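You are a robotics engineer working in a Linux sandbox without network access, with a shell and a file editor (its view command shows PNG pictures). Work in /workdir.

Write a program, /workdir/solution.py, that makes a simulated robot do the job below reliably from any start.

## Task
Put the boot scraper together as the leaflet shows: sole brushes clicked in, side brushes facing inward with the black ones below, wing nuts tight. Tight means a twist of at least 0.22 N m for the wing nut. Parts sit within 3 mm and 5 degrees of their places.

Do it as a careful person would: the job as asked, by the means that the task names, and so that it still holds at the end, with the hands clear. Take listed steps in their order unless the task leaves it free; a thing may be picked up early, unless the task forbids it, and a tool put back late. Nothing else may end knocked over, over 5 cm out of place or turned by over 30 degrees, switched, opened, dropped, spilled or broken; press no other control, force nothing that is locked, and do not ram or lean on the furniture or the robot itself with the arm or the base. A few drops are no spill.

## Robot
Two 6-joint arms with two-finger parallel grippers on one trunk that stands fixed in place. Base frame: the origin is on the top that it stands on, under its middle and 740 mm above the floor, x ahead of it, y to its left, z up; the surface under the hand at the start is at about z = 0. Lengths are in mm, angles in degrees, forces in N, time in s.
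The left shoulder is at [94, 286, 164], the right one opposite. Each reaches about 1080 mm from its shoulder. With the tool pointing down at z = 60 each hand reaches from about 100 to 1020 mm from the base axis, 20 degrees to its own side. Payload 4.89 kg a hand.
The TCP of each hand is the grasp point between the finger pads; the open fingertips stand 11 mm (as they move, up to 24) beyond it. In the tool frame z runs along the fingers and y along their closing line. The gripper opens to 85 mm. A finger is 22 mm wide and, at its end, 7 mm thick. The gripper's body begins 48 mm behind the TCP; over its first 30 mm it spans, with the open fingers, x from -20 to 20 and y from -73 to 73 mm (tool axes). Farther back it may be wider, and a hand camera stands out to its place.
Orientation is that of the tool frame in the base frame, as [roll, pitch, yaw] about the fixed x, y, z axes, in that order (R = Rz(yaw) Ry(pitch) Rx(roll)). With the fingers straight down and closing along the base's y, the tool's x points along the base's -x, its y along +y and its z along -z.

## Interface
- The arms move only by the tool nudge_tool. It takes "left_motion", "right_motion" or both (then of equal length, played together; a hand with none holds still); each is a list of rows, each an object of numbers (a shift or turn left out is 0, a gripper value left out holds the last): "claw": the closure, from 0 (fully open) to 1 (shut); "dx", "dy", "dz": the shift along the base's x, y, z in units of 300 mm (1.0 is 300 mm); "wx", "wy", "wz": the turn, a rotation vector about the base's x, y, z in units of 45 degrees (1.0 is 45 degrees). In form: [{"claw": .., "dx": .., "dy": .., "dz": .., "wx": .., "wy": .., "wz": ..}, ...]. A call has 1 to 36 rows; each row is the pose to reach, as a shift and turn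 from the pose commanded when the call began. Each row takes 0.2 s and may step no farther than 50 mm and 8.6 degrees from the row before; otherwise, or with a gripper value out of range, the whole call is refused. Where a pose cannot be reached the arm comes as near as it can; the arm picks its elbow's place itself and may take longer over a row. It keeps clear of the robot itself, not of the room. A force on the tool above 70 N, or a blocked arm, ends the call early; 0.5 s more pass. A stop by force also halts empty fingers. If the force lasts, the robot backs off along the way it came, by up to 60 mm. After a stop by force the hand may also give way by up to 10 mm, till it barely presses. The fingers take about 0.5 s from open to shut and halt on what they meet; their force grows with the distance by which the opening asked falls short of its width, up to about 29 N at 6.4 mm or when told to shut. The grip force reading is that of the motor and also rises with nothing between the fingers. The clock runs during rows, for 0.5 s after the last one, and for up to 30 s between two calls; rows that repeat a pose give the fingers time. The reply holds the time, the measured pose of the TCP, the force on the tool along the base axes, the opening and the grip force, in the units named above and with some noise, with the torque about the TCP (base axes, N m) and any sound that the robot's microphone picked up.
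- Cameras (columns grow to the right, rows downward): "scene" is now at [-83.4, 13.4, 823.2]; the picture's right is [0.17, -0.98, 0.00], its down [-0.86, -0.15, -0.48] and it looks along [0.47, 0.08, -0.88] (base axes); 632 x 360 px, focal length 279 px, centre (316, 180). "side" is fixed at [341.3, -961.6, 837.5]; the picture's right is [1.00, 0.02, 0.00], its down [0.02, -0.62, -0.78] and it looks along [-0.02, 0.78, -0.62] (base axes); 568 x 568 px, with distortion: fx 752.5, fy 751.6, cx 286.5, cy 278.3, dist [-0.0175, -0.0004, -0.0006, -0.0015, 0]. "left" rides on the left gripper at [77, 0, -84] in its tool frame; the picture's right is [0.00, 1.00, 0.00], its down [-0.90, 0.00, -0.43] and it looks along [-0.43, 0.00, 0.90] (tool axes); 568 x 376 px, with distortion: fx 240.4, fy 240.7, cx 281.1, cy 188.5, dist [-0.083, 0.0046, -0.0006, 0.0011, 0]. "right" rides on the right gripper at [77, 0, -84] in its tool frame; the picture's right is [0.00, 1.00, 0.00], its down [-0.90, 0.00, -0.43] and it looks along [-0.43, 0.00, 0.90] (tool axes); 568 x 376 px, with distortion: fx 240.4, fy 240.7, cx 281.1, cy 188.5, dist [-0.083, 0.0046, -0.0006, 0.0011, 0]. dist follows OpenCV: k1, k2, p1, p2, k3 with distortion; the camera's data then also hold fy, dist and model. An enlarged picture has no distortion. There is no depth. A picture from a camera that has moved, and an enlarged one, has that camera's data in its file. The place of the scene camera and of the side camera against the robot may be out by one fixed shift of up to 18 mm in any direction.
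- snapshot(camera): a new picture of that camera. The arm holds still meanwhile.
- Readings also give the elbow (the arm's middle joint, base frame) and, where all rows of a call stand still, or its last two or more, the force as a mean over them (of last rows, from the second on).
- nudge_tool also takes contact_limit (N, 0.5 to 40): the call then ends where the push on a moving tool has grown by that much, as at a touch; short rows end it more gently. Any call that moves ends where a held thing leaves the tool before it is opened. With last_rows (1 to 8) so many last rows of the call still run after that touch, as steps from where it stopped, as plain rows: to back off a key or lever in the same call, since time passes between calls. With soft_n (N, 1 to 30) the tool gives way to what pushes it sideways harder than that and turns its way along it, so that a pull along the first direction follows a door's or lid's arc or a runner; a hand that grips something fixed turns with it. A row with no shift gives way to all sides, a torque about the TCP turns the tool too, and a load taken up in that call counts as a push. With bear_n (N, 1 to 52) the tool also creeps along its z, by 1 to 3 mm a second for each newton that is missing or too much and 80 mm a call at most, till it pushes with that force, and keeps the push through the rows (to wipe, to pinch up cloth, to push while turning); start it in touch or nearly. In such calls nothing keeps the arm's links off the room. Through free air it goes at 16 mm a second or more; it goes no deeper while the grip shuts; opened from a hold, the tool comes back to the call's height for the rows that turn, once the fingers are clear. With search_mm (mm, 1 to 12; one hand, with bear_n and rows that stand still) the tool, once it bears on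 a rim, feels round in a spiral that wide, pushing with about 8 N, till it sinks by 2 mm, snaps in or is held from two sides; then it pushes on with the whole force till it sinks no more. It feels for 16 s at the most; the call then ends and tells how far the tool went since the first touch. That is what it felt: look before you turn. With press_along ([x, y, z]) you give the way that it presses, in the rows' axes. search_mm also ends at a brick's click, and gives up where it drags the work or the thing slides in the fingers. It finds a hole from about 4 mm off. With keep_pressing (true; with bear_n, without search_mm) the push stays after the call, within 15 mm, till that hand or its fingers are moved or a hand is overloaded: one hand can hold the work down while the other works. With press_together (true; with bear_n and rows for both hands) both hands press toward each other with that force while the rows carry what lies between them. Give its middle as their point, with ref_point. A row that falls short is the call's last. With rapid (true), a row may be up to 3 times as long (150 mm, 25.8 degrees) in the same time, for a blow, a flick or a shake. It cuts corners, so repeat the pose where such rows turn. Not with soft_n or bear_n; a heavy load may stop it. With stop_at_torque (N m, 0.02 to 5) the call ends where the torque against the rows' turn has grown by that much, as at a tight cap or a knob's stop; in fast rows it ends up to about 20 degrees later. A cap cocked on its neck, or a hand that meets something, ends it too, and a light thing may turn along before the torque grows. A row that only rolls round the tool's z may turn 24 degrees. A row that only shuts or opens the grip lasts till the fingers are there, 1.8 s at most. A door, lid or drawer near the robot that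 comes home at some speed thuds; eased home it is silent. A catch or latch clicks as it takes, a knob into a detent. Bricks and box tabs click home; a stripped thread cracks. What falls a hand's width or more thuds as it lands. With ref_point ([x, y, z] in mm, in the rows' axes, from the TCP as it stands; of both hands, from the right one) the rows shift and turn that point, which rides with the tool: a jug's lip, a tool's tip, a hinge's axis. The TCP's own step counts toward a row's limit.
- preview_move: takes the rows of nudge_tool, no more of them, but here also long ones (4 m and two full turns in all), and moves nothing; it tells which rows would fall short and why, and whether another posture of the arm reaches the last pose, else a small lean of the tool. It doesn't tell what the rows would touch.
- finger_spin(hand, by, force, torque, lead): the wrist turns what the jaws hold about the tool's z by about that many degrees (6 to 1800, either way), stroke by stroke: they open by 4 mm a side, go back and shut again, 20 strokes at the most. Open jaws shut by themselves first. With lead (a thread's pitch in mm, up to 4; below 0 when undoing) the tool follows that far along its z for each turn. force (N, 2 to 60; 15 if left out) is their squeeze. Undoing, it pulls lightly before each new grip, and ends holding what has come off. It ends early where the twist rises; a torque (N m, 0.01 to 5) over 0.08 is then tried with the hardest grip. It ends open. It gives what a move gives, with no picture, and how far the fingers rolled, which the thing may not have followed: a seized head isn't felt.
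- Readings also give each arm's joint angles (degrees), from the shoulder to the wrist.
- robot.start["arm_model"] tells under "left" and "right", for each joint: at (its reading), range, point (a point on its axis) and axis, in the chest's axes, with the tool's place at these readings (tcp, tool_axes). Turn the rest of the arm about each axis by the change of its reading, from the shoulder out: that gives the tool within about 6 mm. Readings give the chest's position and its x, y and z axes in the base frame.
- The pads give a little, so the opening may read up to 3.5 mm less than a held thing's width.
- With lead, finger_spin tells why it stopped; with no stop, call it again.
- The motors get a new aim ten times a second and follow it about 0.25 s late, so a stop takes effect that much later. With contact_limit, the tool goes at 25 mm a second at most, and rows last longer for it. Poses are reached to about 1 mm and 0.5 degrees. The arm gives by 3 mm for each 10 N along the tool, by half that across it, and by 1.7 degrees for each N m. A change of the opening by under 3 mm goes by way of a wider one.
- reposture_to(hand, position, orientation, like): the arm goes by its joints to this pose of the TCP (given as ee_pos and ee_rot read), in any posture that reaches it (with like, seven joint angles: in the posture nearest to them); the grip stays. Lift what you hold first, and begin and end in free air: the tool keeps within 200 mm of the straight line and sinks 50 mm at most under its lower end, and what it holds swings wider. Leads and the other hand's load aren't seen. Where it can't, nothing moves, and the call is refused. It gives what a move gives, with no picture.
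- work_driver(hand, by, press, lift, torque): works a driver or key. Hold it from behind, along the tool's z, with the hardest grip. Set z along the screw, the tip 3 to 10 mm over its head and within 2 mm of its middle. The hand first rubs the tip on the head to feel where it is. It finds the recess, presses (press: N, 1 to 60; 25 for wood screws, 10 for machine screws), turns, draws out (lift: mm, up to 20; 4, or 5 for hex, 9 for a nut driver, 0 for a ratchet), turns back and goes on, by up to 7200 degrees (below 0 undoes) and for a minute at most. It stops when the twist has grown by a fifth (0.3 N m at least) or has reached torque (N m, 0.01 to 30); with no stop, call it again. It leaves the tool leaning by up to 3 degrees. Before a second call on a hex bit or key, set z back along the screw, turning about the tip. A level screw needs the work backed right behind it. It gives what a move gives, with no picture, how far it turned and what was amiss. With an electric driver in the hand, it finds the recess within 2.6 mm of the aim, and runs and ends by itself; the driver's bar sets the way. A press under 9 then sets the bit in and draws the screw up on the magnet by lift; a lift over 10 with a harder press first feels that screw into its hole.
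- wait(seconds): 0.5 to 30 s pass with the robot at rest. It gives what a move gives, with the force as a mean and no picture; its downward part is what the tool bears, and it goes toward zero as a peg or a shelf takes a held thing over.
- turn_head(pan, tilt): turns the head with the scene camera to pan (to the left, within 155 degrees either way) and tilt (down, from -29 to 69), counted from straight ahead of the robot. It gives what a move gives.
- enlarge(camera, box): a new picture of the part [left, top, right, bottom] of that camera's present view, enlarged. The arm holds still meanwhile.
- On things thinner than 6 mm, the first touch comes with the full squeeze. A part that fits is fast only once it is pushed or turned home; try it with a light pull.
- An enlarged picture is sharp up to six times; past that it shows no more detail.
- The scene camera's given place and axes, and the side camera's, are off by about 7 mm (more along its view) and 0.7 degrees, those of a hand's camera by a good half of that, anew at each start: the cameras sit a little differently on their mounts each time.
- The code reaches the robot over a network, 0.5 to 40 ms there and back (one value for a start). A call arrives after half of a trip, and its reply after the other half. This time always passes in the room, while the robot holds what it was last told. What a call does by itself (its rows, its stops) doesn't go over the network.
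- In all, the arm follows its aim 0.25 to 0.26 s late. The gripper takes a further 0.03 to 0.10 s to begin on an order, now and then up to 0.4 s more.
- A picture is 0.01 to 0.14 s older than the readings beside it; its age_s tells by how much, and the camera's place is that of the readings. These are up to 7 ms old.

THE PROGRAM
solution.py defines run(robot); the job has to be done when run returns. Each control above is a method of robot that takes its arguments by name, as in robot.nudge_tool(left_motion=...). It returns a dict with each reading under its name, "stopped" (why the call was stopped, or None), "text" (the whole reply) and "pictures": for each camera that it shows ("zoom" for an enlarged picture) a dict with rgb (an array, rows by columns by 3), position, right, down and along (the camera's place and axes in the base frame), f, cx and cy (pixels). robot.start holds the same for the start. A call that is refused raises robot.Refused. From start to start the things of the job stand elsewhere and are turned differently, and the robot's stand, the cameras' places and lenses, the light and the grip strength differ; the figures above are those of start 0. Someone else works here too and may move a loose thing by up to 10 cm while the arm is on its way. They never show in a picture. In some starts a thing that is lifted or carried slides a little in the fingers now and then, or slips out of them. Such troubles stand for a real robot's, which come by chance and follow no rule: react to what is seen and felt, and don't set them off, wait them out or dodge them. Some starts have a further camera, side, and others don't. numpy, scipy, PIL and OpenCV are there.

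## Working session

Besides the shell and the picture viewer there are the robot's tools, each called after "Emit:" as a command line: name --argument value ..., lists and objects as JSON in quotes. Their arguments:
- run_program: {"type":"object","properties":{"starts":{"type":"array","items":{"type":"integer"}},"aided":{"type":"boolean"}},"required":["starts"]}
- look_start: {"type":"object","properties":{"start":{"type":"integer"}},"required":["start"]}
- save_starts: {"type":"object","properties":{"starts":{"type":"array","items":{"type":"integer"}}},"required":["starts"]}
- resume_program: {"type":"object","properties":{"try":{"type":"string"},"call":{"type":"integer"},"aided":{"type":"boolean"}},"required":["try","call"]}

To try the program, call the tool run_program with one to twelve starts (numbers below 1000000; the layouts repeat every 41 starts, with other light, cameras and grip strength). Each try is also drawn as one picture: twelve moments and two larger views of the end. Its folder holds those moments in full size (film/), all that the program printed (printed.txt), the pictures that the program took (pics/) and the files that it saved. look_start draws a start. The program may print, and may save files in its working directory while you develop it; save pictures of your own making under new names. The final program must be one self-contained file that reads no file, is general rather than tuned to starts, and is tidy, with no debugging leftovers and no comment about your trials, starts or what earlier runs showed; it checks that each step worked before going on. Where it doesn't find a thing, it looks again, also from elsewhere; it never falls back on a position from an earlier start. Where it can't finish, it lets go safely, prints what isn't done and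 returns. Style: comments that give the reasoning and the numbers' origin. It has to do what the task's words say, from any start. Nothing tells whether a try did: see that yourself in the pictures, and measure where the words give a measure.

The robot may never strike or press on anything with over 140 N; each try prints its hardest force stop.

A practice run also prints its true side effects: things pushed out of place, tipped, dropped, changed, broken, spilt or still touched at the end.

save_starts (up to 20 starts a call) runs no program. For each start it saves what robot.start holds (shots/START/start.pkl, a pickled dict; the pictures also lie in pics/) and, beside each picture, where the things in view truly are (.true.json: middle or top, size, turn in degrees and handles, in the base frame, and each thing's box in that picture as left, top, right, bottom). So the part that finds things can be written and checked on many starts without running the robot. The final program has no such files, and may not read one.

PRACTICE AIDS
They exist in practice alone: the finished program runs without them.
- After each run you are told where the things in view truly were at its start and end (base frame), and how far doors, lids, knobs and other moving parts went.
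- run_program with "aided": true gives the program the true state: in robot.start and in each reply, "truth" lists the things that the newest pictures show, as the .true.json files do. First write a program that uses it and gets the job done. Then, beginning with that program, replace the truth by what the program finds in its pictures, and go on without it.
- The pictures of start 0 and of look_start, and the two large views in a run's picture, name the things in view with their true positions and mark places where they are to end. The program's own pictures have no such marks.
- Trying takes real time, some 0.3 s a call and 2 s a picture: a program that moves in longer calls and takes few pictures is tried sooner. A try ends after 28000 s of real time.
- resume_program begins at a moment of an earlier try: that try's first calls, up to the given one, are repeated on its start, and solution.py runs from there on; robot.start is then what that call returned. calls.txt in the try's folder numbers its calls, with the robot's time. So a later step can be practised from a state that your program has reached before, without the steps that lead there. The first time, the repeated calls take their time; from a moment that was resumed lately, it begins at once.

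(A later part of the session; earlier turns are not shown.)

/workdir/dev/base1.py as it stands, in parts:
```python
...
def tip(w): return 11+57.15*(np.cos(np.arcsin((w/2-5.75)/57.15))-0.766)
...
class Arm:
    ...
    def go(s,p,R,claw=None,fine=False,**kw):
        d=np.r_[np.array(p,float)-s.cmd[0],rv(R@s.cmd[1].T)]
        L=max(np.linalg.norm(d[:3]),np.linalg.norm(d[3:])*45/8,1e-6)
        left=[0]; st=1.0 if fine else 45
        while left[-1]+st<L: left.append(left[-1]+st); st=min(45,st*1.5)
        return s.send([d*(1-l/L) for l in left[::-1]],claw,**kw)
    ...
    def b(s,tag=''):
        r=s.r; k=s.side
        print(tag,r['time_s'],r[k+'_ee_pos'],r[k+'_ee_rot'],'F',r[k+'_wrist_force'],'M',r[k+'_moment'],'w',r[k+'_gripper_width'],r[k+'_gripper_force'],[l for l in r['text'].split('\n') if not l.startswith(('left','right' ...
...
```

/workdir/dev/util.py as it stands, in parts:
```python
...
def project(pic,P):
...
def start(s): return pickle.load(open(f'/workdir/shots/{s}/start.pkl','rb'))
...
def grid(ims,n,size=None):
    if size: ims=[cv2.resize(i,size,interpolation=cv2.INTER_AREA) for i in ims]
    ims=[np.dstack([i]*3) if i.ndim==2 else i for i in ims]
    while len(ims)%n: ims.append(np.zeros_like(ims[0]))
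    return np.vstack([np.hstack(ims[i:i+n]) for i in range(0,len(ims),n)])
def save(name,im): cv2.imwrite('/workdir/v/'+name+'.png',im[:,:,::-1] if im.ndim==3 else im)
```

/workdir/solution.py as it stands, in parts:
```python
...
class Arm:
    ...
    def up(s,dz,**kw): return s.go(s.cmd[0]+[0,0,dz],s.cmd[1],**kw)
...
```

View /workdir/v/a.png

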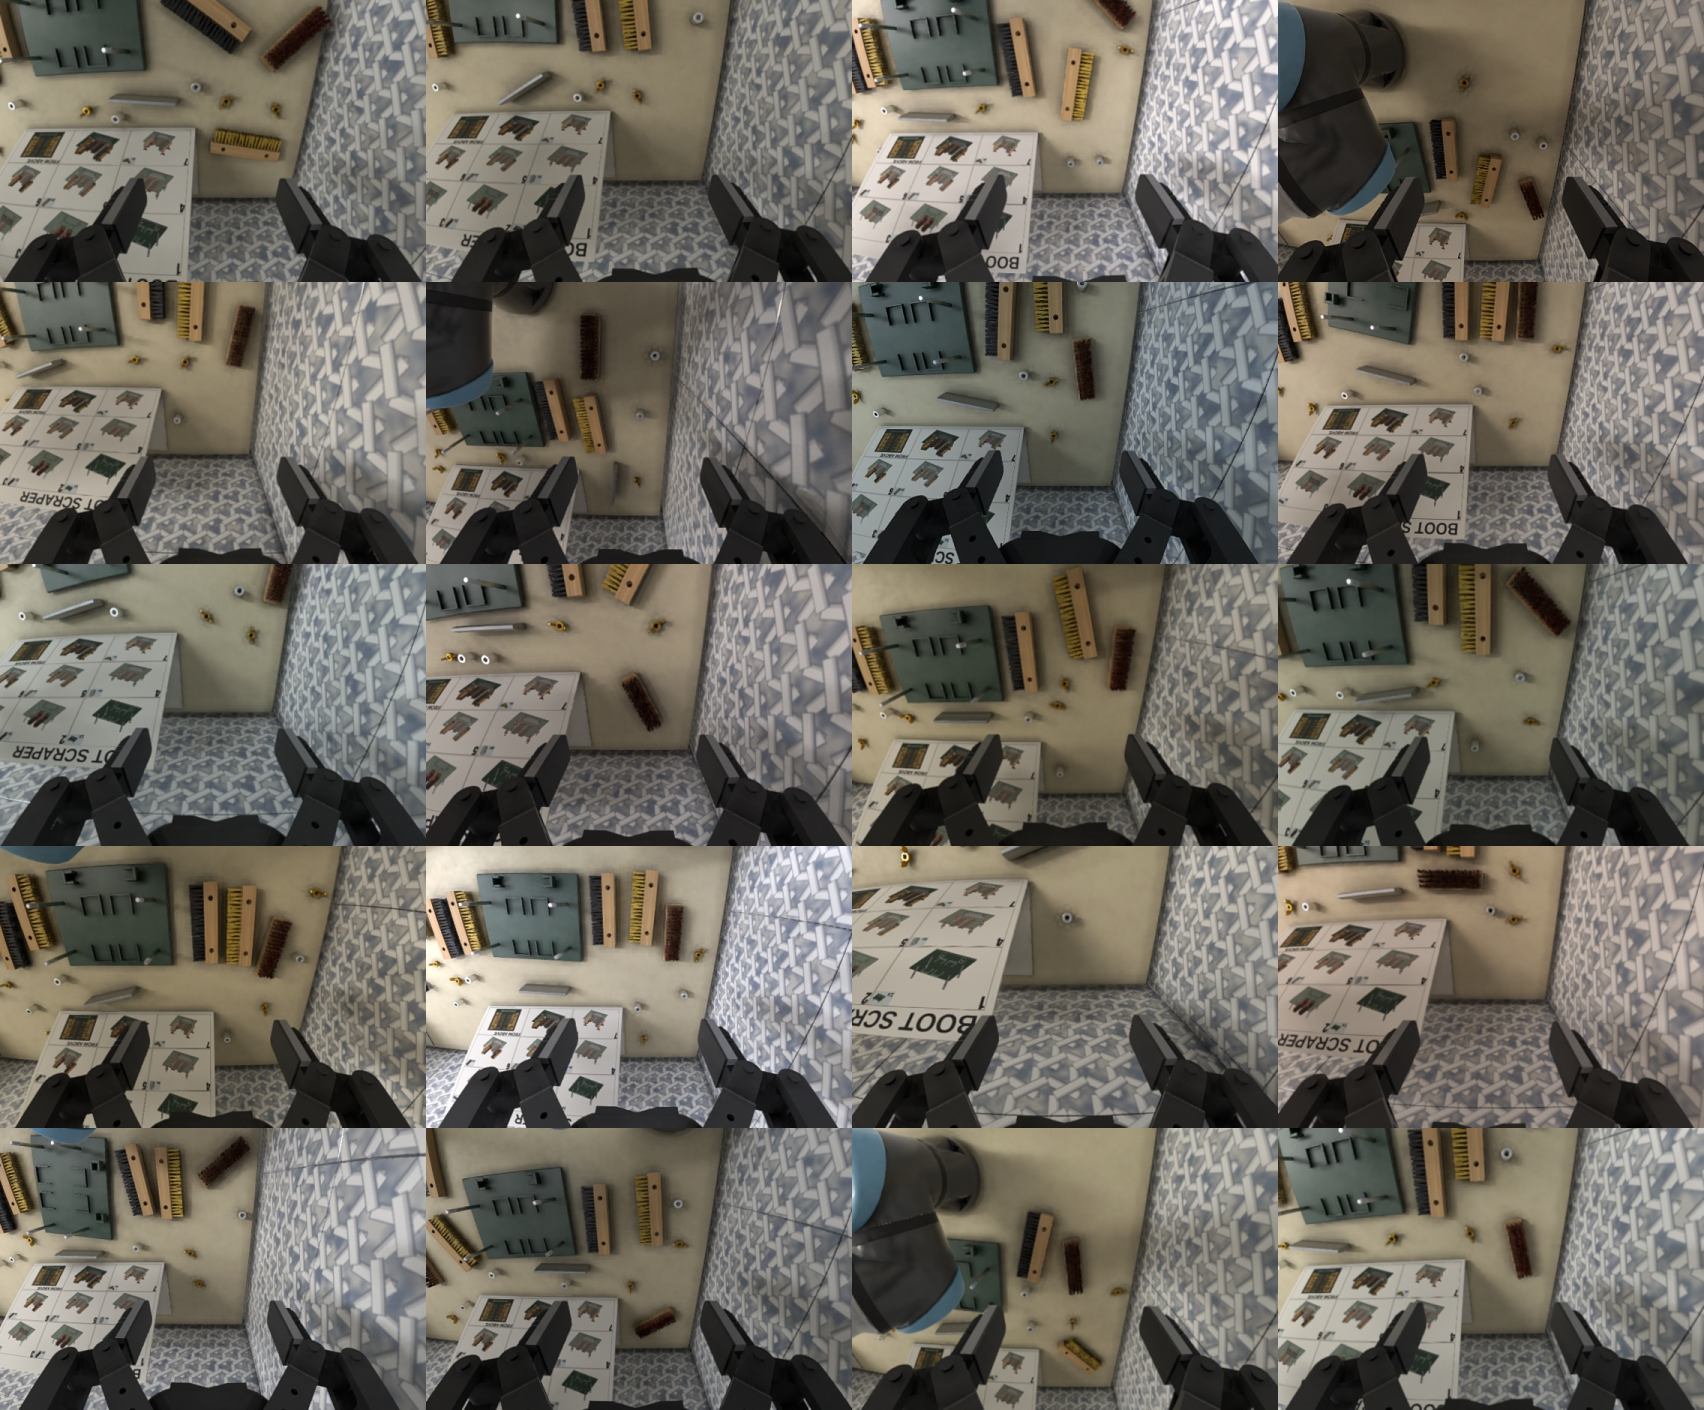

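```bash
cd /workdir/dev; cat > t1.py <<'E'
from util import *
from scipy import ndimage as ndi
np.set_printoptions(precision=2,suppress=True,linewidth=150)
for k in range(20):
  out=[]
  for side in ('left','right'):
    p=start(k)['pictures'][side]
    L=np.log(cv2.GaussianBlur(p['rgb'].astype(np.float32),(0,0),1.5)+2)
    a=L[...,0]-L[...,1]; b=L[...,2]-L[...,1]
    g=np.hypot(cv2.Sobel(L[...,1],-1,1,0),cv2.Sobel(L[...,1],-1,0,1))/8
    sm=(cv2.blur(g,(7,7))<.008)&(L[...,1]>np.log(50))
    H,e1,e2=np.histogram2d(a[sm],b[sm],bins=100,range=[[-.5,.5],[-.6,.4]]); H=ndi.gaussian_filter(H,1.5)
    pk=np.argwhere((H==ndi.maximum_filter(H,7))&(H>H.max()*.08)); pk=sorted(pk,key=lambda i:-H[tuple(i)])[:3]
    out.append(' '.join('(%.2f %.2f %d)'%(e1[i],e2[j],H[i,j]) for i,j in pk))
  print(k,' | '.join(out))
for s in (0,2,6):
    T,log=pickle.load(open(f'../runs/004_start{s}/calib.pkl','rb'))
    for l in log[:8]:
        im=l[2]['rgb']; print(s,im.shape,im[330:350,60:100].mean((0,1)), np.median(im.reshape(-1,3),0), [z['rgb'].shape for z in l[3] if z is not None][:1])
print({k:v for k,v in l[3][0].items() if k!='rgb'})
E
python t1.py
```

```text
0 (0.06 -0.20 805) (0.02 -0.07 634) (-0.11 -0.08 150) | (0.07 -0.21 1159) (0.04 -0.10 1122)
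1 (0.07 -0.21 1114) (0.03 -0.09 503) (-0.07 -0.07 143) | (0.04 -0.13 1260) (0.01 -0.02 719) (-0.25 -0.10 107)
2 (0.07 -0.16 797) (0.04 -0.04 440) (-0.09 -0.06 156) | (0.03 -0.07 1248) (0.06 -0.17 1202)
3 (0.12 -0.25 1530) (-0.26 0.10 171) | (0.12 -0.22 1316) (0.08 -0.10 437) (0.23 -0.34 169)
4 (0.08 -0.22 673) (0.04 -0.10 379) (-0.06 -0.09 195) | (0.11 -0.24 1196) (0.08 -0.13 431) (0.23 -0.38 162)
5 (0.09 -0.20 939) (0.03 -0.03 172) | (0.03 -0.18 1275) (-0.01 -0.06 384) (-0.29 -0.16 107)
6 (-0.01 -0.13 969) (-0.05 -0.01 313) (-0.18 -0.01 209) | (0.04 -0.17 1023) (0.00 -0.05 551) (-0.26 -0.14 127)
7 (0.10 -0.20 1084) (0.06 -0.08 372) | (0.12 -0.24 1679) (0.09 -0.12 916)
8 (0.01 -0.16 936) (-0.02 -0.05 490) | (0.07 -0.18 1777) (0.04 -0.08 982)
9 (0.09 -0.17 1120) (0.05 -0.05 375) (-0.05 -0.03 160) | (0.05 -0.16 938) (0.02 -0.06 597) (-0.22 -0.15 149)
10 (0.09 -0.26 1208) (-0.12 -0.17 146) (0.05 -0.13 104) | (0.00 -0.19 1399) (-0.03 -0.07 814) (-0.29 -0.16 195)
11 (0.04 -0.22 1016) (-0.01 -0.08 335) (-0.14 -0.10 259) | (0.09 -0.23 1044) (0.06 -0.12 736)
12 (0.09 -0.26 1178) (0.05 -0.14 214) (-0.13 -0.18 193) | (0.07 -0.25 1048) (0.03 -0.12 277) (0.19 -0.40 139)
13 (0.05 -0.12 1245) (0.01 -0.01 228) (-0.14 -0.02 137) | (0.03 -0.14 1401) (0.00 -0.04 800) (-0.26 -0.13 125)
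14 (0.08 -0.22 1071) (0.04 -0.09 747) | (0.10 -0.25 931) (0.06 -0.14 808)
15 (0.13 -0.23 681) (0.09 -0.10 429) | (0.13 -0.22 859) (0.10 -0.12 579) (-0.15 -0.22 106)
16 (0.06 -0.17 700) (0.02 -0.05 273) (-0.11 -0.06 75) | (0.06 -0.15 951) (0.03 -0.04 609) (-0.24 -0.14 121)
17 (0.06 -0.18 1108) (0.02 -0.06 209) (-0.12 -0.07 148) | (0.03 -0.14 1110) (-0.01 -0.03 748)
18 (0.07 -0.23 1528) (-0.30 0.12 143) | (0.15 -0.24 1100) (0.11 -0.12 357) (0.26 -0.37 263)
19 (0.06 -0.20 957) (0.02 -0.07 530) (-0.10 -0.08 193) | (0.00 -0.12 1302) (-0.03 -0.02 953)
0 (376, 568, 3) [14.38 14.16 13.46] [117. 108.  87.] [(377, 568, 3)]
0 (376, 568, 3) [17.24 16.98 15.69] [124. 115.  93.] [(377, 568, 3)]
0 (376, 568, 3) [14.46 14.3  13.31] [130. 120.  97.] [(377, 568, 3)]
0 (376, 568, 3) [12.54 12.43 11.51] [125. 115.  94.] [(377, 568, 3)]
0 (376, 568, 3) [14.67 14.54 13.79] [126. 116.  93.] [(377, 568, 3)]
0 (376, 568, 3) [28.26 28.03 26.95] [129. 120.  98.] [(377, 568, 3)]
0 (376, 568, 3) [24.84 24.66 23.8 ] [128. 118.  96.] [(377, 568, 3)]
2 (376, 568, 3) [34.14 32.98 32.95] [159. 145. 120.] [(377, 568, 3)]
2 (376, 568, 3) [34.06 32.54 31.96] [171. 155. 130.] [(377, 568, 3)]
2 (376, 568, 3) [25.38 24.1  24.1 ] [148. 137. 115.] [(377, 568, 3)]
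2 (376, 568, 3) [27.81 26.9  26.74] [156. 143. 117.] [(377, 568, 3)]
2 (376, 568, 3) [29.06 27.63 27.51] [161. 149. 125.] [(377, 568, 3)]
2 (376, 568, 3) [43.85 42.49 42.51] [163. 149. 124.] [(377, 568, 3)]
2 (376, 568, 3) [37.12 35.86 35.66] [172. 159. 134.] [(377, 568, 3)]
6 (376, 568, 3) [22.54 24.69 25.74] [100.  99.  83.] [(377, 568, 3)]
6 (376, 568, 3) [28.25 30.7  31.7 ] [109. 109.  93.] [(377, 568, 3)]
6 (376, 568, 3) [18.44 20.3  21.34] [113. 114.  99.] [(377, 568, 3)]
6 (376, 568, 3) [15.8  17.47 17.97] [110. 108.  93.] [(377, 568, 3)]
6 (376, 568, 3) [20.58 22.51 23.45] [111. 111.  96.] [(377, 568, 3)]
6 (376, 568, 3) [25.78 27.96 29.22] [111. 111.  95.] [(377, 568, 3)]
6 (376, 568, 3) [22.82 24.75 25.8 ] [107. 107.  93.] [(377, 568, 3)]
{'position': array([289.2,  61.2, 318.6]), 'right': array([-0.97, -0.25, -0.02]), 'down': array([-0.25,  0.95,  0.19]), 'along': array([-0.03,  0.19, -0.98]), 'f': 1377.1, 'cx': 308.5, 'cy': -192.3, 'age_s': 0.035}
```

```bash
mkdir -p /workdir/src /workdir/data; cd /workdir/src
cat > p0_head.py <<'E'
"""Puts the boot scraper together with two arms, seeing only through the hand cameras.

Lengths are in mm, angles in degrees, forces in N. A pose of a hand is six numbers: the TCP,
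the tool's tilt from straight down (a rotation vector about x and y) and its yaw. At yaw 0 the
fingers close along y and the hand camera is on the robot's side of them.
"""
import itertools
from dataclasses import dataclass, replace

import cv2
import numpy as np
from scipy import ndimage
from scipy.optimize import least_squares
from scipy.spatial.transform import Rotation

cv2.setNumThreads(1)

E
cat > p1_geom.py <<'E'

# ---------------------------------------------------------------- geometry

UP = np.array([0.0, 0.0, 1.0])
TOOL_DOWN = np.diag([-1.0, 1.0, -1.0])


class Trouble(Exception):
    """A step cannot be finished the way it was begun."""


def rotation(vector):
    return Rotation.from_rotvec(vector, degrees=True).as_matrix()


def rotation_vector(matrix):
    return Rotation.from_matrix(matrix).as_rotvec(degrees=True)


def about_z(angle):
    return rotation(np.multiply.outer(angle, UP))


def heading(angle):
    return np.stack([np.cos(np.radians(angle)), np.sin(np.radians(angle))], -1)


def wrap(angle, period=360.0):
    return (angle + period / 2) % period - period / 2


def norm(vectors):
    return np.linalg.norm(vectors, axis=-1)


def make_pose(xy, z, yaw, lean=0.0, roll=0.0):
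    """lean turns the tool about its closing line (the wrist away from the camera), roll across."""
    tilt = lean * heading(yaw + 90) + roll * heading(yaw)
    return np.array([xy[0], xy[1], z, tilt[0], tilt[1], yaw], float)


def at_height(pose, z):
    return np.r_[pose[:2], z, pose[3:]]


def tool_axes(pose):
    pose = np.asarray(pose, float)
    tilt = np.concatenate([pose[..., 3:5], np.zeros_like(pose[..., :1])], -1)
    return rotation(tilt) @ about_z(pose[..., 5]) @ TOOL_DOWN


def pose_from(position, axes):
    axis = np.cross(-UP, axes[:, 2])
    tilt = axis / max(norm(axis), 1e-9) * np.degrees(np.arctan2(norm(axis), -axes[2, 2]))
    level = rotation(-tilt) @ axes @ TOOL_DOWN
    return np.r_[position, tilt[:2], np.degrees(np.arctan2(level[1, 0], level[0, 0]))]


def from_tool(poses, points):
    """Points given in the tool frame, in the base frame, for each of the poses."""
    return np.asarray(poses)[..., None, :3] + points @ np.swapaxes(tool_axes(poses), -1, -2)


def stride(step):
    """Length of a change of pose; a row allows 50 mm or 8.6 degrees, so a degree counts 5.8."""
    return np.maximum(norm(step[..., :3]), 5.8 * norm(step[..., 3:]))

E
cat > p2_room.py <<'E'

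# ---------------------------------------------------------------- room and arms

def box(xy, yaw, length, width, top):
    return [xy[0], xy[1], *heading(yaw), length / 2, width / 2, top]


def box_distance(points, boxes):
    """Distance of each point from the nearest of the boxes, which all stand on the table."""
    x, y, cos, sin, half_length, half_width, top = np.asarray(boxes, np.float32).T
    points = np.asarray(points, np.float32)[..., None]
    dx, dy = points[..., 0, :] - x, points[..., 1, :] - y
    along = np.maximum(np.abs(dx * cos + dy * sin) - half_length, 0)
    across = np.maximum(np.abs(dy * cos - dx * sin) - half_width, 0)
    above = np.maximum(points[..., 2, :] - top, 0)
    return np.sqrt((along ** 2 + across ** 2 + above ** 2).min(-1))


def sphere_gap(centres, radii, others, other_radii):
    gaps = norm(centres[..., :, None, :] - others[..., None, :, :])
    return (gaps - radii[:, None] - other_radii).min((-1, -2))


def fingertip(width):
    """How far the tips stand beyond the TCP: they swing on 57 mm links, 11 mm when open."""
    return 11 + 57.15 * (np.sqrt(1 - ((width / 2 - 5.75) / 57.15) ** 2) - 0.766)


# Camera, gripper body and open fingers as spheres in the tool frame (x, y, z, radius).
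HAND_SPHERES = np.array([[77, -12, -100, 32], [77, 12, -100, 32], [0, 0, -135, 45], [0, 0, -95, 45],
                         [0, -48, -60, 29], [0, 48, -60, 29], [0, -45, -15, 20], [0, 45, -15, 20],
                         [0, 0, 12, 18]], float)
CAMERA_AT = np.array([77.0, 0.0, -84.0])


class Linkage:
    """Where the links of one arm go for a pose of its hand, with the elbow up.

    The lengths are those of robot.start["arm_model"]. The forearm swings in a plane through the
    first axis; the upper arm and the tool lie 138 and 134 mm beside it, toward the other arm.
    """
    UPPER, FORE, WRIST, TOOL, ASIDE = 425.0, 392.0, 100.0, 242.0, 134.0

    def __init__(self, shoulder):
        self.shoulder = np.asarray(shoulder, float)
        self.inward = -np.sign(self.shoulder[1])

    def bearing(self, poses):
        """Direction of the arm's plane; the last joint stands at the hand's yaw less this."""
        wrist = (poses[..., :3] - self.TOOL * tool_axes(poses)[..., 2] - self.shoulder)[..., :2]
        aside = np.arcsin(np.minimum(self.ASIDE / norm(wrist), 1))
        return np.degrees(np.arctan2(wrist[..., 1], wrist[..., 0]) - self.inward * aside)

    def unwound(self, poses):
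        """The same poses, with the yaw counted the way the last joint gets there."""
        poses = np.array(poses, float)
        bearing = self.bearing(poses)
        poses[..., 5] = bearing + wrap(poses[..., 5] - bearing)
        return poses

    def spheres(self, poses):
        """Centres (pose by sphere), radii, and whether the arm can take each pose."""
        poses = np.atleast_2d(poses)
        axes = tool_axes(poses)
        tool = axes[:, :, 2]
        out = np.c_[heading(self.bearing(poses)), np.zeros(len(poses))]
        left = np.cross(UP, out)
        aside = self.inward * left
        wrist2 = poses[:, :3] - self.TOOL * tool
        link = np.cross(tool, left)
        link /= norm(link)[:, None]
        wrist1 = wrist2 - self.WRIST * link - self.ASIDE * aside
        reach = wrist1 - self.shoulder
        span = norm(reach)
        bend = (self.UPPER ** 2 + span ** 2 - self.FORE ** 2) / (2 * self.UPPER * span)
        rise = np.arctan2(reach[:, 2], (reach * out).sum(1)) + np.arccos(np.clip(bend, -1, 1))
        elbow = self.shoulder + self.UPPER * (np.cos(rise)[:, None] * out + np.outer(np.sin(rise), UP))
        shoulder = self.shoulder + 0 * out

        def rod(start, end, radius, count):
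            shares = np.linspace(0, 1, count)[:, None]
            return start[:, None] + shares * (end - start)[:, None], np.full(count, radius)

        # Radii of the housings, as seen beside lengths that are known.
        root = [rod(shoulder - 140 * UP, shoulder + 20 * UP, 64.0, 3),
                rod(shoulder + 50 * aside, shoulder + 150 * aside, 61.0, 3),
                rod(shoulder + 138 * aside, elbow + 138 * aside, 52.0, 10)]
        middle = [rod(elbow + 20 * aside, elbow + 147 * aside, 60.0, 3),
                  rod(elbow + 7 * aside, wrist1 + 7 * aside, 42.0, 10)]
        end = [rod(wrist1 - 13 * aside, wrist1 + 90 * aside, 44.0, 3),
               rod(wrist2 - 110 * link, wrist2, 44.0, 3),
               rod(wrist2 - 20 * tool, wrist2 + 60 * tool, 44.0, 3),
               (from_tool(poses, HAND_SPHERES[:, :3]), HAND_SPHERES[:, 3])]

        def joined(rods):
            return np.concatenate([c for c, _ in rods], 1), np.concatenate([r for _, r in rods])

        # The last joint ends at 175 degrees; the elbow's ends leave a span of 118 to 817 mm.
        spin = -(axes[:, :, 0] * link).sum(1)
        able = ((spin > np.cos(np.radians(168))) & (span > 135) & (span < 805) & (rise < np.radians(175))
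                & (norm((wrist2 - self.shoulder)[:, :2]) > self.ASIDE + 25)
                & (sphere_gap(*joined(end), *joined(root)) > 10))
        return (*joined(root + middle + end), able)

E
cat > /workdir/dev/build.sh <<'E'
#!/bin/bash
# usage: build.sh [tail.py]
cd /workdir/src; cat p[0-9]*.py > /workdir/dev/main.py
cp /workdir/dev/main.py /workdir/solution.py
if [ -n "$1" ]; then cat /workdir/dev/$1 >> /workdir/solution.py; fi
E
chmod +x /workdir/dev/build.sh; /workdir/dev/build.sh; cd /workdir/dev; cat > t2.py <<'E'
from util import *
import main as M, time
from scipy import ndimage as ndi
np.set_printoptions(precision=1,suppress=True,linewidth=150)
ims=[]; E={}
for k in range(20):
    s=start(k)
    for side in ('left','right'):
        L=M.Linkage(np.array(s['arm_model'][side]['point'][0])+s['chest position'])
        pose=M.pose_from(s[side+'_ee_pos'],Rot.from_euler('xyz',s[side+'_ee_rot'],degrees=True).as_matrix())
        c,r,ok=L.spheres(pose)
        if k<3: print(pose,L.bearing(pose),s[side+'_joint angles'],c[0,15],s[side+'_elbow'],ok)
        if not ok[0]: print('not ok',k,side)
        if k in (0,3,5,8):
          for cam in ('side','scene'):
            p=s['pictures'][cam]
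            for cc,rr in zip(c[0],r):
                u=project(p,cc)[0]; d=(cc-p['position'])@p['along']
                if d>50: cv2.circle(p['rgb'],tuple(np.int32(u)),int(rr*p['f']/d),(255,0,0),1)
    if k in (0,3,5,8): ims.append(s['pictures']['side']['rgb'])
save('a',grid(ims,2))
E
python t2.py
```

```text
[418.4 373.5 297.6   0.   -0.   -0. ] 14.350283177314164 [-14.4, -21.5, 0.0, 114.4, 92.9, 90.0, -14.4] [-56.8 247.8 559.3] [-90.0, 376.2, 556.1] [ True]
[557.8 -60.9 333.7   0.    0.    0. ] 23.18334907695293 [23.2, 14.6, 0.0, 75.4, 90.0, 90.0, 23.2] [ 104.  -250.9  575.2] [156.0, -373.0, 574.4] [ True]
[496.3 558.8 331.6  -0.   -0.    0. ] 34.676332063923674 [-34.7, -7.3, 0.0, 99.1, 91.7, 90.0, -34.7] [ 94.1 275.7 585.5] [21.7, 382.1, 588.8] [ True]
[466.5  88.4 344.2   0.    0.    0. ] 39.48249032268406 [39.5, 20.0, 0.0, 66.6, 86.6, 90.0, 39.5] [  84.7 -220.9  563.1] [168.5, -319.2, 562.1] [ True]
[430.8 359.2 349.7  -0.   -0.1   0. ] 11.59461691416265 [-11.6, -19.3, 0.0, 105.4, 86.2, 90.0, -11.6] [-49.9 256.6 565.1] [-74.4, 383.4, 566.7] [ True]
[557.9 -61.  328.6   0.   -0.   -0. ] 23.18334907695293 [23.2, 14.6, 0.0, 76.1, 90.7, 90.0, 23.2] [ 104.1 -251.   575.3] [154.3, -371.1, 574.8] [ True]
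```

View /workdir/v/a.png

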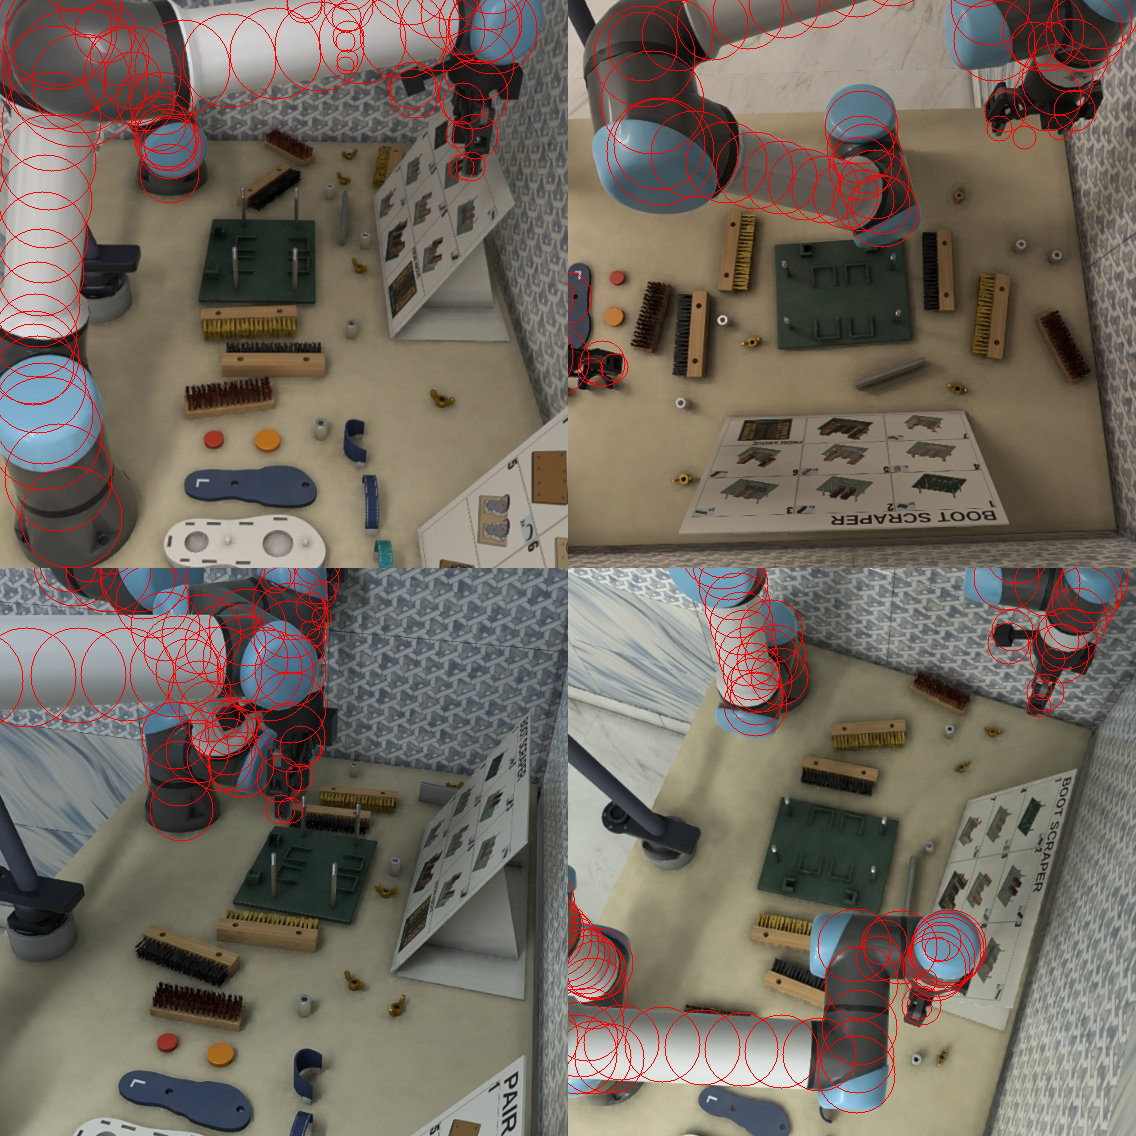

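```bash
cd /workdir/src
cat > p3_picture.py <<'E'

# ---------------------------------------------------------------- pictures

class Camera:
    """What is learnt about a hand camera: how it sits off its given place, and its colour cast."""

    def __init__(self):
        self.mount = np.zeros(6)  # shift and turn, in the camera's own axes
        self.table_tint = None


class Picture:
    def __init__(self, data, camera):
        self.rgb = np.asarray(data["rgb"])
        self.camera = camera
        self.given_place = np.array(data["position"], float)
        self.given_axes = np.array([data["right"], data["down"], data["along"]], float).T
        self.focal = np.array([data["f"], data.get("fy") or data["f"]], float)
        self.centre = np.array([data["cx"], data["cy"]], float)
        self.distortion = np.array(data["dist"], float) if "dist" in data else np.zeros(5)
        self.hidden = np.zeros(self.rgb.shape[:2], np.uint8)  # where the robot is in the way

    @property
    def place(self):
        return self.given_place + self.given_axes @ self.camera.mount[:3]

    @property
    def axes(self):
        return self.given_axes @ rotation(self.camera.mount[3:])

    def project(self, points):
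        """Pixels of points; those behind or far beside the camera get a pixel far outside."""
        local = (np.asarray(points, float) - self.place) @ self.axes
        depth = np.maximum(local[..., 2], 1e-3)
        x, y = local[..., 0] / depth, local[..., 1] / depth
        k1, k2, p1, p2, _ = self.distortion
        r2 = np.minimum(x * x + y * y, 4.0)
        gain = 1 + k1 * r2 + k2 * r2 * r2
        pixels = np.stack([x * gain + 2 * p1 * x * y + p2 * (r2 + 2 * x * x),
                           y * gain + 2 * p2 * x * y + p1 * (r2 + 2 * y * y)], -1)
        return np.clip(pixels * self.focal + self.centre, -1e4, 1e4)

    def shows(self, points):
        column, row = np.moveaxis(np.round(self.project(points)).astype(int), -1, 0)
        rows, columns = self.hidden.shape
        inside = (column > 1) & (column < columns - 2) & (row > 1) & (row < rows - 2)
        return inside & (self.hidden[np.clip(row, 0, rows - 1), np.clip(column, 0, columns - 1)] == 0)

    def pixel_size(self, point):
        return ((point - self.place) @ self.axes[:, 2]) / self.focal[0]

    def hide_spheres(self, centres, radii):
        for centre, radius in zip(centres, radii):
            view = centre - self.place
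            if view @ self.axes[:, 2] > radius:
                across = np.linalg.svd(view[None])[2][1:]
                self.hide(centre + radius * heading(np.arange(0, 360, 30)) @ across)

    def hide(self, corners):
        cv2.fillConvexPoly(self.hidden, cv2.convexHull(self.project(corners).astype(np.int32)), 1)

    def sample(self, points, blur=0.0):
        """Colours at a grid of points, smoothed over so many pixels."""
        image = self.rgb.astype(np.float32)
        if blur > 0.3:
            image = cv2.GaussianBlur(image, (0, 0), blur)
        return cv2.remap(image, self.project(points).astype(np.float32), None, cv2.INTER_LINEAR,
                         borderMode=cv2.BORDER_REPLICATE)


def tints(rgb):
    """Red and blue against green, and green itself, as logarithms: shade changes only the last."""
    log = np.log(np.asarray(rgb, np.float32) + 2)
    return np.stack([log[..., 0] - log[..., 1], log[..., 2] - log[..., 1], log[..., 1]], -1)


def learn_table_tint(picture):
    """Table and paper are the two big smooth surfaces in view, and the table is the yellower."""
    tint = tints(cv2.GaussianBlur(picture.rgb.astype(np.float32), (0, 0), 1.5))
    slope = np.hypot(*np.gradient(tint[..., 2]))
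    smooth = tint[(cv2.blur(slope, (7, 7)) < 0.008) & (tint[..., 2] > np.log(40))]
    counts, reds, blues = np.histogram2d(smooth[:, 0], smooth[:, 1], 120, [[-0.6, 0.6]] * 2)
    counts = ndimage.gaussian_filter(counts, 1.5)
    peaks = np.argwhere((counts == ndimage.maximum_filter(counts, 7)) & (counts > 0.4 * counts.max()))
    red, blue = peaks[np.argmin(peaks[:, 1])]
    near = smooth[norm(smooth[:, :2] - [reds[red] + 0.005, blues[blue] + 0.005]) < 0.04]
    picture.camera.table_tint = np.median(near, 0)


class Plan:
    """The table seen from straight above at one height, pieced together from pictures.

    Columns run along x and rows along y. Each cell comes from the picture that sees it most
    steeply and sharply, and holds its tints less those of the bare table.
    """

    def __init__(self, pictures, low, high, z, cell):
        self.low, self.cell = np.asarray(low, float), cell
        self.xy = np.stack(np.meshgrid(np.arange(low[0], high[0], cell), np.arange(low[1], high[1], cell)), -1)
        points = np.dstack([self.xy, np.full(self.xy.shape[:2], z)])
        self.tint = np.zeros(points.shape, np.float32)
        best = np.zeros(points.shape[:2])
        for picture in pictures:
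            rays = picture.place - points
            worth = picture.shows(points) * (rays[..., 2] / norm(rays)) ** 3 * picture.focal[0] / rays[..., 2]
            better = worth > best
            if better.any():
                blur = 0.5 * cell * worth.max()
                tint = tints(picture.sample(points, max(blur, 0.7))) - picture.camera.table_tint
                self.tint[better], best[better] = tint[better], worth[better]
        self.seen = best > 0
        self.table = self.seen & (norm(self.tint[..., :2]) < 0.055) & (self.tint[..., 2] > -0.9)

    def kernel(self, diameter):
        size = int(diameter / self.cell) | 1
        return cv2.getStructuringElement(cv2.MORPH_ELLIPSE, (size, size))

    def patches(self, mask, narrowest, least_area):
        """The cells' places for each connected patch of a mask, without thin bits and small ones."""
        mask = cv2.morphologyEx(mask.astype(np.uint8), cv2.MORPH_OPEN, self.kernel(narrowest))
        count, labels, stats, _ = cv2.connectedComponentsWithStats(mask)
        return [self.xy[labels == i] for i in range(1, count)
                if stats[i, cv2.CC_STAT_AREA] * self.cell ** 2 > least_area]


def table_corner(pictures):
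    """The far and the left edge of the table, as far as the pictures show bare table."""
    plan = Plan(pictures, (0, -700), (1100, 1200), 0, 4.0)
    patches = plan.patches(plan.table, 20, 8000)
    if not patches:
        raise Trouble("the table is not in view")
    return np.percentile(np.concatenate(patches), 99.8, axis=0)

E
cat > p4_hand.py <<'E'

# ---------------------------------------------------------------- hands

TRAVEL_Z = 190.0  # TCP height at which any held part clears the studs with room to spare
MARGIN = 14.0  # kept between an arm and the room; long rows stray by up to 8 mm
SIGHT = 13.0  # the middle of the view that the fingers leave free lies this far off the tool's z
NOTHING = np.zeros((0, 4))


def finger_points(width):
    """Outline of the two fingers in the tool frame: 22 mm wide, 7 mm thick at the tip."""
    rings = [(0, 11, 7), (10, 11, 8), (20, 11, 10), (30, 12, 13), (40, 14, 22), (50, 18, 30), (62, 20, 34)]
    return np.array([[[x * half, side * min(width / 2 + y * thick, 73), fingertip(width) - back]
                      for back, half, thick in rings for x in (-1, 0, 1) for y in (0, 1)]
                     for side in (-1, 1)])


class Hand:
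    """One arm: its readings, its motions and its camera."""

    def __init__(self, robot, side, room):
        self.robot, self.side, self.room = robot, side, room
        start = robot.start
        self.arm = Linkage(np.add(start["arm_model"][side]["point"][0], start["chest position"]))
        self.camera = Camera()
        self.other = None
        self.load = NOTHING  # what it holds, as spheres in the tool frame
        self.heard = ""
        self.read(start)
        self.aim = self.pose  # the pose commanded, from which rows are counted
        self.parked = False

    def read(self, reply):
        self.reply = reply
        axes = Rotation.from_euler("xyz", reply[self.side + "_ee_rot"], degrees=True).as_matrix()
        self.pose = self.arm.unwound(pose_from(reply[self.side + "_ee_pos"], axes))
        self.force = np.array(reply[self.side + "_wrist_force"], float)
        self.moment = np.array(reply[self.side + "_moment"], float)
        self.width = reply[self.side + "_gripper_width"]
        self.heard += " ".join(line for line in reply["text"].splitlines() if line.startswith("heard"))

    # -- single calls

    def follow(self, poses, width=None, **options):
        """One call through the poses. Returns whether it ran to its end."""
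        poses = np.atleast_2d(poses)
        shifts = (poses[:, :3] - self.aim[:3]) / 300
        turns = rotation_vector(tool_axes(poses) @ tool_axes(self.aim).T) / 45
        rows = [dict(zip(("dx", "dy", "dz", "wx", "wy", "wz"), row.tolist())) for row in np.c_[shifts, turns]]
        if width is not None:
            rows[0]["claw"] = float(1 - width / 85)
        self.read(self.robot.nudge_tool(**{self.side + "_motion": rows}, **options))
        self.parked = False
        stopped = bool(self.reply["stopped"])
        led_by_force = "bear_n" in options or "soft_n" in options
        fell_short = stride(self.pose - self.arm.unwound(poses[-1])) > 25
        self.aim = self.pose if stopped or led_by_force or fell_short else self.arm.unwound(poses[-1])
        return not (stopped or (fell_short and not led_by_force))

    def hold(self, rows=1, width=None, **options):
        return self.follow([self.aim] * rows, width, **options)

    def line(self, goal, width=None, step=45.0, ease=False, **options):
        """A straight move. The arm strays the more the longer its last rows, so ease shortens them."""
        start = self.aim
        length = stride(goal - start)
        rests, last = [0.0], 1.0 if ease else step
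        while rests[-1] + last < length:
            rests.append(rests[-1] + last)
            last = min(1.5 * last, step)
        poses = [goal + (start - goal) * rest / max(length, 1e-9) for rest in reversed(rests)]
        # 20 rows turn by less than half a turn, beyond which a rotation vector is ambiguous.
        return all(self.follow(poses[i:i + 20], width, **options) for i in range(0, len(poses), 20))

    def settle(self, goal, tolerance=0.55, width=None):
        """Moves to a pose close by and corrects by the readings; the aim has steps of 1 mm, 0.5 deg."""
        goal = self.arm.unwound(goal)
        if not self.line(goal, width, ease=True):
            raise Trouble("the hand met something")
        for _ in range(10):
            error = goal - self.pose
            sideways = (error[:3] @ tool_axes(goal))[:2]
            if max(np.abs(sideways).max(), abs(error[2]) / 2, np.abs(error[3:]).max() * 1.75) < tolerance:
                break
            self.follow(self.aim + 0.7 * error)

    def rise(self, z=TRAVEL_Z):
        """Straight up, slowly at first, since the fingers may be between things."""
        start = self.aim
        heights = start[2] + np.cumsum(np.minimum(2 * 1.25 ** np.arange(35), 45))
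        if z > start[2]:
            self.follow([at_height(start, h) for h in heights[heights < z]] + [at_height(start, z)])

    # -- free ways

    def room_left(self, poses, load=None, boxes=None, other=None):
        """Least gap between this arm and everything else at each pose; -1 where it cannot go."""
        load = self.load if load is None else load
        centres, radii, able = self.arm.spheres(poses)
        centres = np.concatenate([centres, from_tool(np.atleast_2d(poses), load[:, :3])], 1)[:, 6:]
        radii = np.r_[radii, load[:, 3]][6:]
        gaps = (box_distance(centres, self.room.boxes() if boxes is None else boxes) - radii).min(1)
        others, other_radii, _ = self.other.arm.spheres(self.other.park_pose() if other is None else other)
        gaps = np.minimum(gaps, sphere_gap(centres, radii, others, other_radii) - 10)
        return np.where(able, gaps, -1)

    def park_pose(self):
        """High above its own shoulder, where the other arm passes underneath."""
        return make_pose(self.arm.shoulder[:2] + [250, 100 * self.arm.inward], 620, 0)

    def route(self, start, goal, load=None, other=None):
        """Corners of the shortest clear way among a straight one and those over a grid of points."""
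        start, goal = self.arm.unwound(start), self.arm.unwound(goal)
        boxes = self.room.boxes()
        needed = min(MARGIN, max(self.room_left([start, goal], load, boxes, other).min() - 3, 0))
        known = {}

        def clear(a, b):
            key = (a.tobytes(), b.tobytes())
            if key not in known:
                poses = np.linspace(a, b, int(stride(b - a) / 20) + 2)[1:]
                known[key] = self.room_left(poses, load, boxes, other).min() >= needed
            return known[key]

        ways = [[start, goal]]
        for z in (270, 350, 450):
            above, over = at_height(start, max(z, start[2])), at_height(goal, max(z, goal[2]))
            ways += [[start, above, goal], [start, over, goal], [start, above, over, goal]]
            for reach, angle in itertools.product((330, 470), (-30, 0, 25, 50)):
                xy = self.arm.shoulder[:2] + reach * heading(angle * self.arm.inward)
                leave, arrive = np.r_[xy, z, start[3:]], np.r_[xy, z, goal[3:]]
                ways += [[start, (leave + arrive) / 2, goal], [start, leave, arrive, goal],
                         [start, above, leave, arrive, over, goal]]
        for way in sorted(ways, key=lambda way: (stride(np.diff(way, axis=0)) + 150).sum()):
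            if all(clear(a, b) for a, b in zip(way, way[1:])):
                return way[1:]
        return None

    def travel(self, goal, width=None):
        """Goes to a pose in free air by a clear way, the other arm having made room."""
        self.other.park()
        self._travel(goal, width, self.other.pose)

    def park(self):
        if not self.parked:
            self._travel(self.park_pose(), None, self.other.pose)
            self.parked = True

    def _travel(self, goal, width, other):
        way = self.route(self.aim, goal, other=other)
        if way is None:
            raise Trouble(f"no clear way for the {self.side} arm")
        for corner in way:
            if (stride(corner - self.aim) > 0.5 or width is not None) and not self.line(corner, width):
                raise Trouble(f"the {self.side} arm was held up on its way")
            width = None

    def first_clear(self, poses, costs):
        """The cheapest of some poses in free air at which the arm is clear, or None."""
        order = np.argsort(costs)
        for chunk in np.array_split(order, len(order) // 60 + 1):
            clear = chunk[self.room_left(poses[chunk]) >= MARGIN + 4]
            if len(clear):
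                return clear[0]
        return None

    def viewpoint(self, target, distance, lowest=TRAVEL_Z):
        """A pose from which the camera sees a point from as nearly above as the room allows.

        Returns the pose and by how many degrees the view is off the vertical, or None.
        """
        ways = np.array(list(itertools.product(range(-180, 180, 20), (-24, -12, 0, 12, 24), range(-36, 37, 12))))
        poses = np.array([make_pose((0, 0), 0, yaw, SIGHT + lean, roll) for yaw, lean, roll in ways])
        sight = np.array([-np.sin(np.radians(SIGHT)), 0, np.cos(np.radians(SIGHT))])
        poses[:, :3] = target - tool_axes(poses) @ (CAMERA_AT + distance * sight)
        poses[:, 2] = np.maximum(poses[:, 2], lowest)
        poses = self.arm.unwound(poses)
        slant = norm(ways[:, 1:])
        best = self.first_clear(poses, slant + 0.1 * np.abs(poses[:, 5] - self.pose[5]))
        return None if best is None else (poses[best], slant[best])

    # -- pictures

    def _picture(self, data):
        picture = Picture(data, self.camera)
        for hand in (self, self.other):
            centres, radii, _ = hand.arm.spheres(hand.pose)
            count = len(radii) - (len(HAND_SPHERES) if hand is self else 0)
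            picture.hide_spheres(centres[0, :count], radii[:count] + 10)
        for finger in from_tool(self.pose, finger_points(self.width)[:, None])[:, 0]:
            for section in np.lib.stride_tricks.sliding_window_view(finger, 12, axis=0)[::6]:
                picture.hide(section.T)
        picture.hide(from_tool(self.pose, np.array(list(itertools.product((-20, 22), (-73, 73), (-50, -46))), float)))
        return picture

    def first_picture(self):
        picture = self._picture(self.robot.start["pictures"][self.side])
        learn_table_tint(picture)
        self.lens = picture
        return picture

    def snapshot(self):
        return self._picture(self.robot.snapshot(camera=self.side)["pictures"][self.side])

    def zoom(self, points):
        """An enlarged picture that takes in the points, as far as they lie in the camera's view."""
        tool, cam = tool_axes(self.pose), tool_axes(pose_from(*self._start_tool()))
        raise NotImplementedError

E
sed -n 1,12p /workdir/runs/009_start0/calls.txt; grep -m3 -n heard /workdir/runs/009_start0/log.txt; cat /workdir/shots/0/pics/000_left.json; tail -5 /workdir/runs/003_start0/printed.txt
```

```text
1 1.4 s nudge_tool
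2 3.7 s nudge_tool
3 6.4 s nudge_tool
4 8.3 s nudge_tool
5 9.6 s nudge_tool
6 12.5 s nudge_tool
7 15.8 s nudge_tool
8 16.5 s nudge_tool
9 17.8 s nudge_tool
10 19.1 s nudge_tool
11 20.4 s nudge_tool
12 20.4 s enlarge
8:bear 8 20.4 [283.6, 92.9, 40.8] [180.0, -0.1, 179.9] F [-0.5, -2.2, 7.4] M [-0.07, 0.02, -0.02] w 35.8 28.9 ['heard: snap']
74:open 142.6 [277.9, 42.4, 64.6] [180.0, -0.2, 179.9] F [0.3, -0.5, 1.7] M [0.02, 0.08, 0.02] w 64.3 0.0 ['heard: pop']
{"position": [341.4, 373.7, 382.5], "right": [-0.0011, 1.0, 0.0012], "down": [0.9024, 0.0005, 0.431], "along": [0.431, 0.0015, -0.9024], "f": 240.4, "cx": 281.1, "cy": 188.5, "fy": 240.7, "dist": [-0.083, 0.0046, -0.0006, 0.0011, 0], "model": "radial", "age_s": 0.052}0.6 16.4 [209.3, 123.3, 201.2] [-179.9, 0.1, 179.9] F [-0.5, 0.4, 0.1] M [0.01, 0.0, -0.04] w 34.2 0.0 stop None [] ["left joints allow a turn about the tool's z of: [210.0, -130.0]"]
0.7 17.7 [209.3, 123.3, 201.2] [-179.9, 0.1, 179.9] F [0.1, 0.0, -0.8] M [0.0, 0.02, -0.01] w 25.5 0.0 stop None [] ["left joints allow a turn about the tool's z of: [210.0, -130.0]"]
0.8 19.0 [209.3, 123.3, 201.2] [-179.9, 0.1, 179.9] F [-0.1, -0.7, -0.4] M [-0.02, -0.03, 0.04] w 17.1 0.1 stop None [] ["left joints allow a turn about the tool's z of: [210.0, -130.0]"]
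0.9 20.3 [209.3, 123.3, 201.2] [-179.9, 0.1, 179.9] F [-0.4, -0.2, 0.0] M [0.03, 0.0, 0.01] w 8.7 0.0 stop None [] ["left joints allow a turn about the tool's z of: [210.0, -130.0]"]
1.0 21.6 [209.3, 123.3, 201.2] [-179.9, 0.1, 179.9] F [0.5, -0.2, 0.9] M [-0.05, 0.0, -0.01] w 0.0 23.3 stop None [] ["left joints allow a turn about the tool's z of: [210.0, -130.0]"]
```

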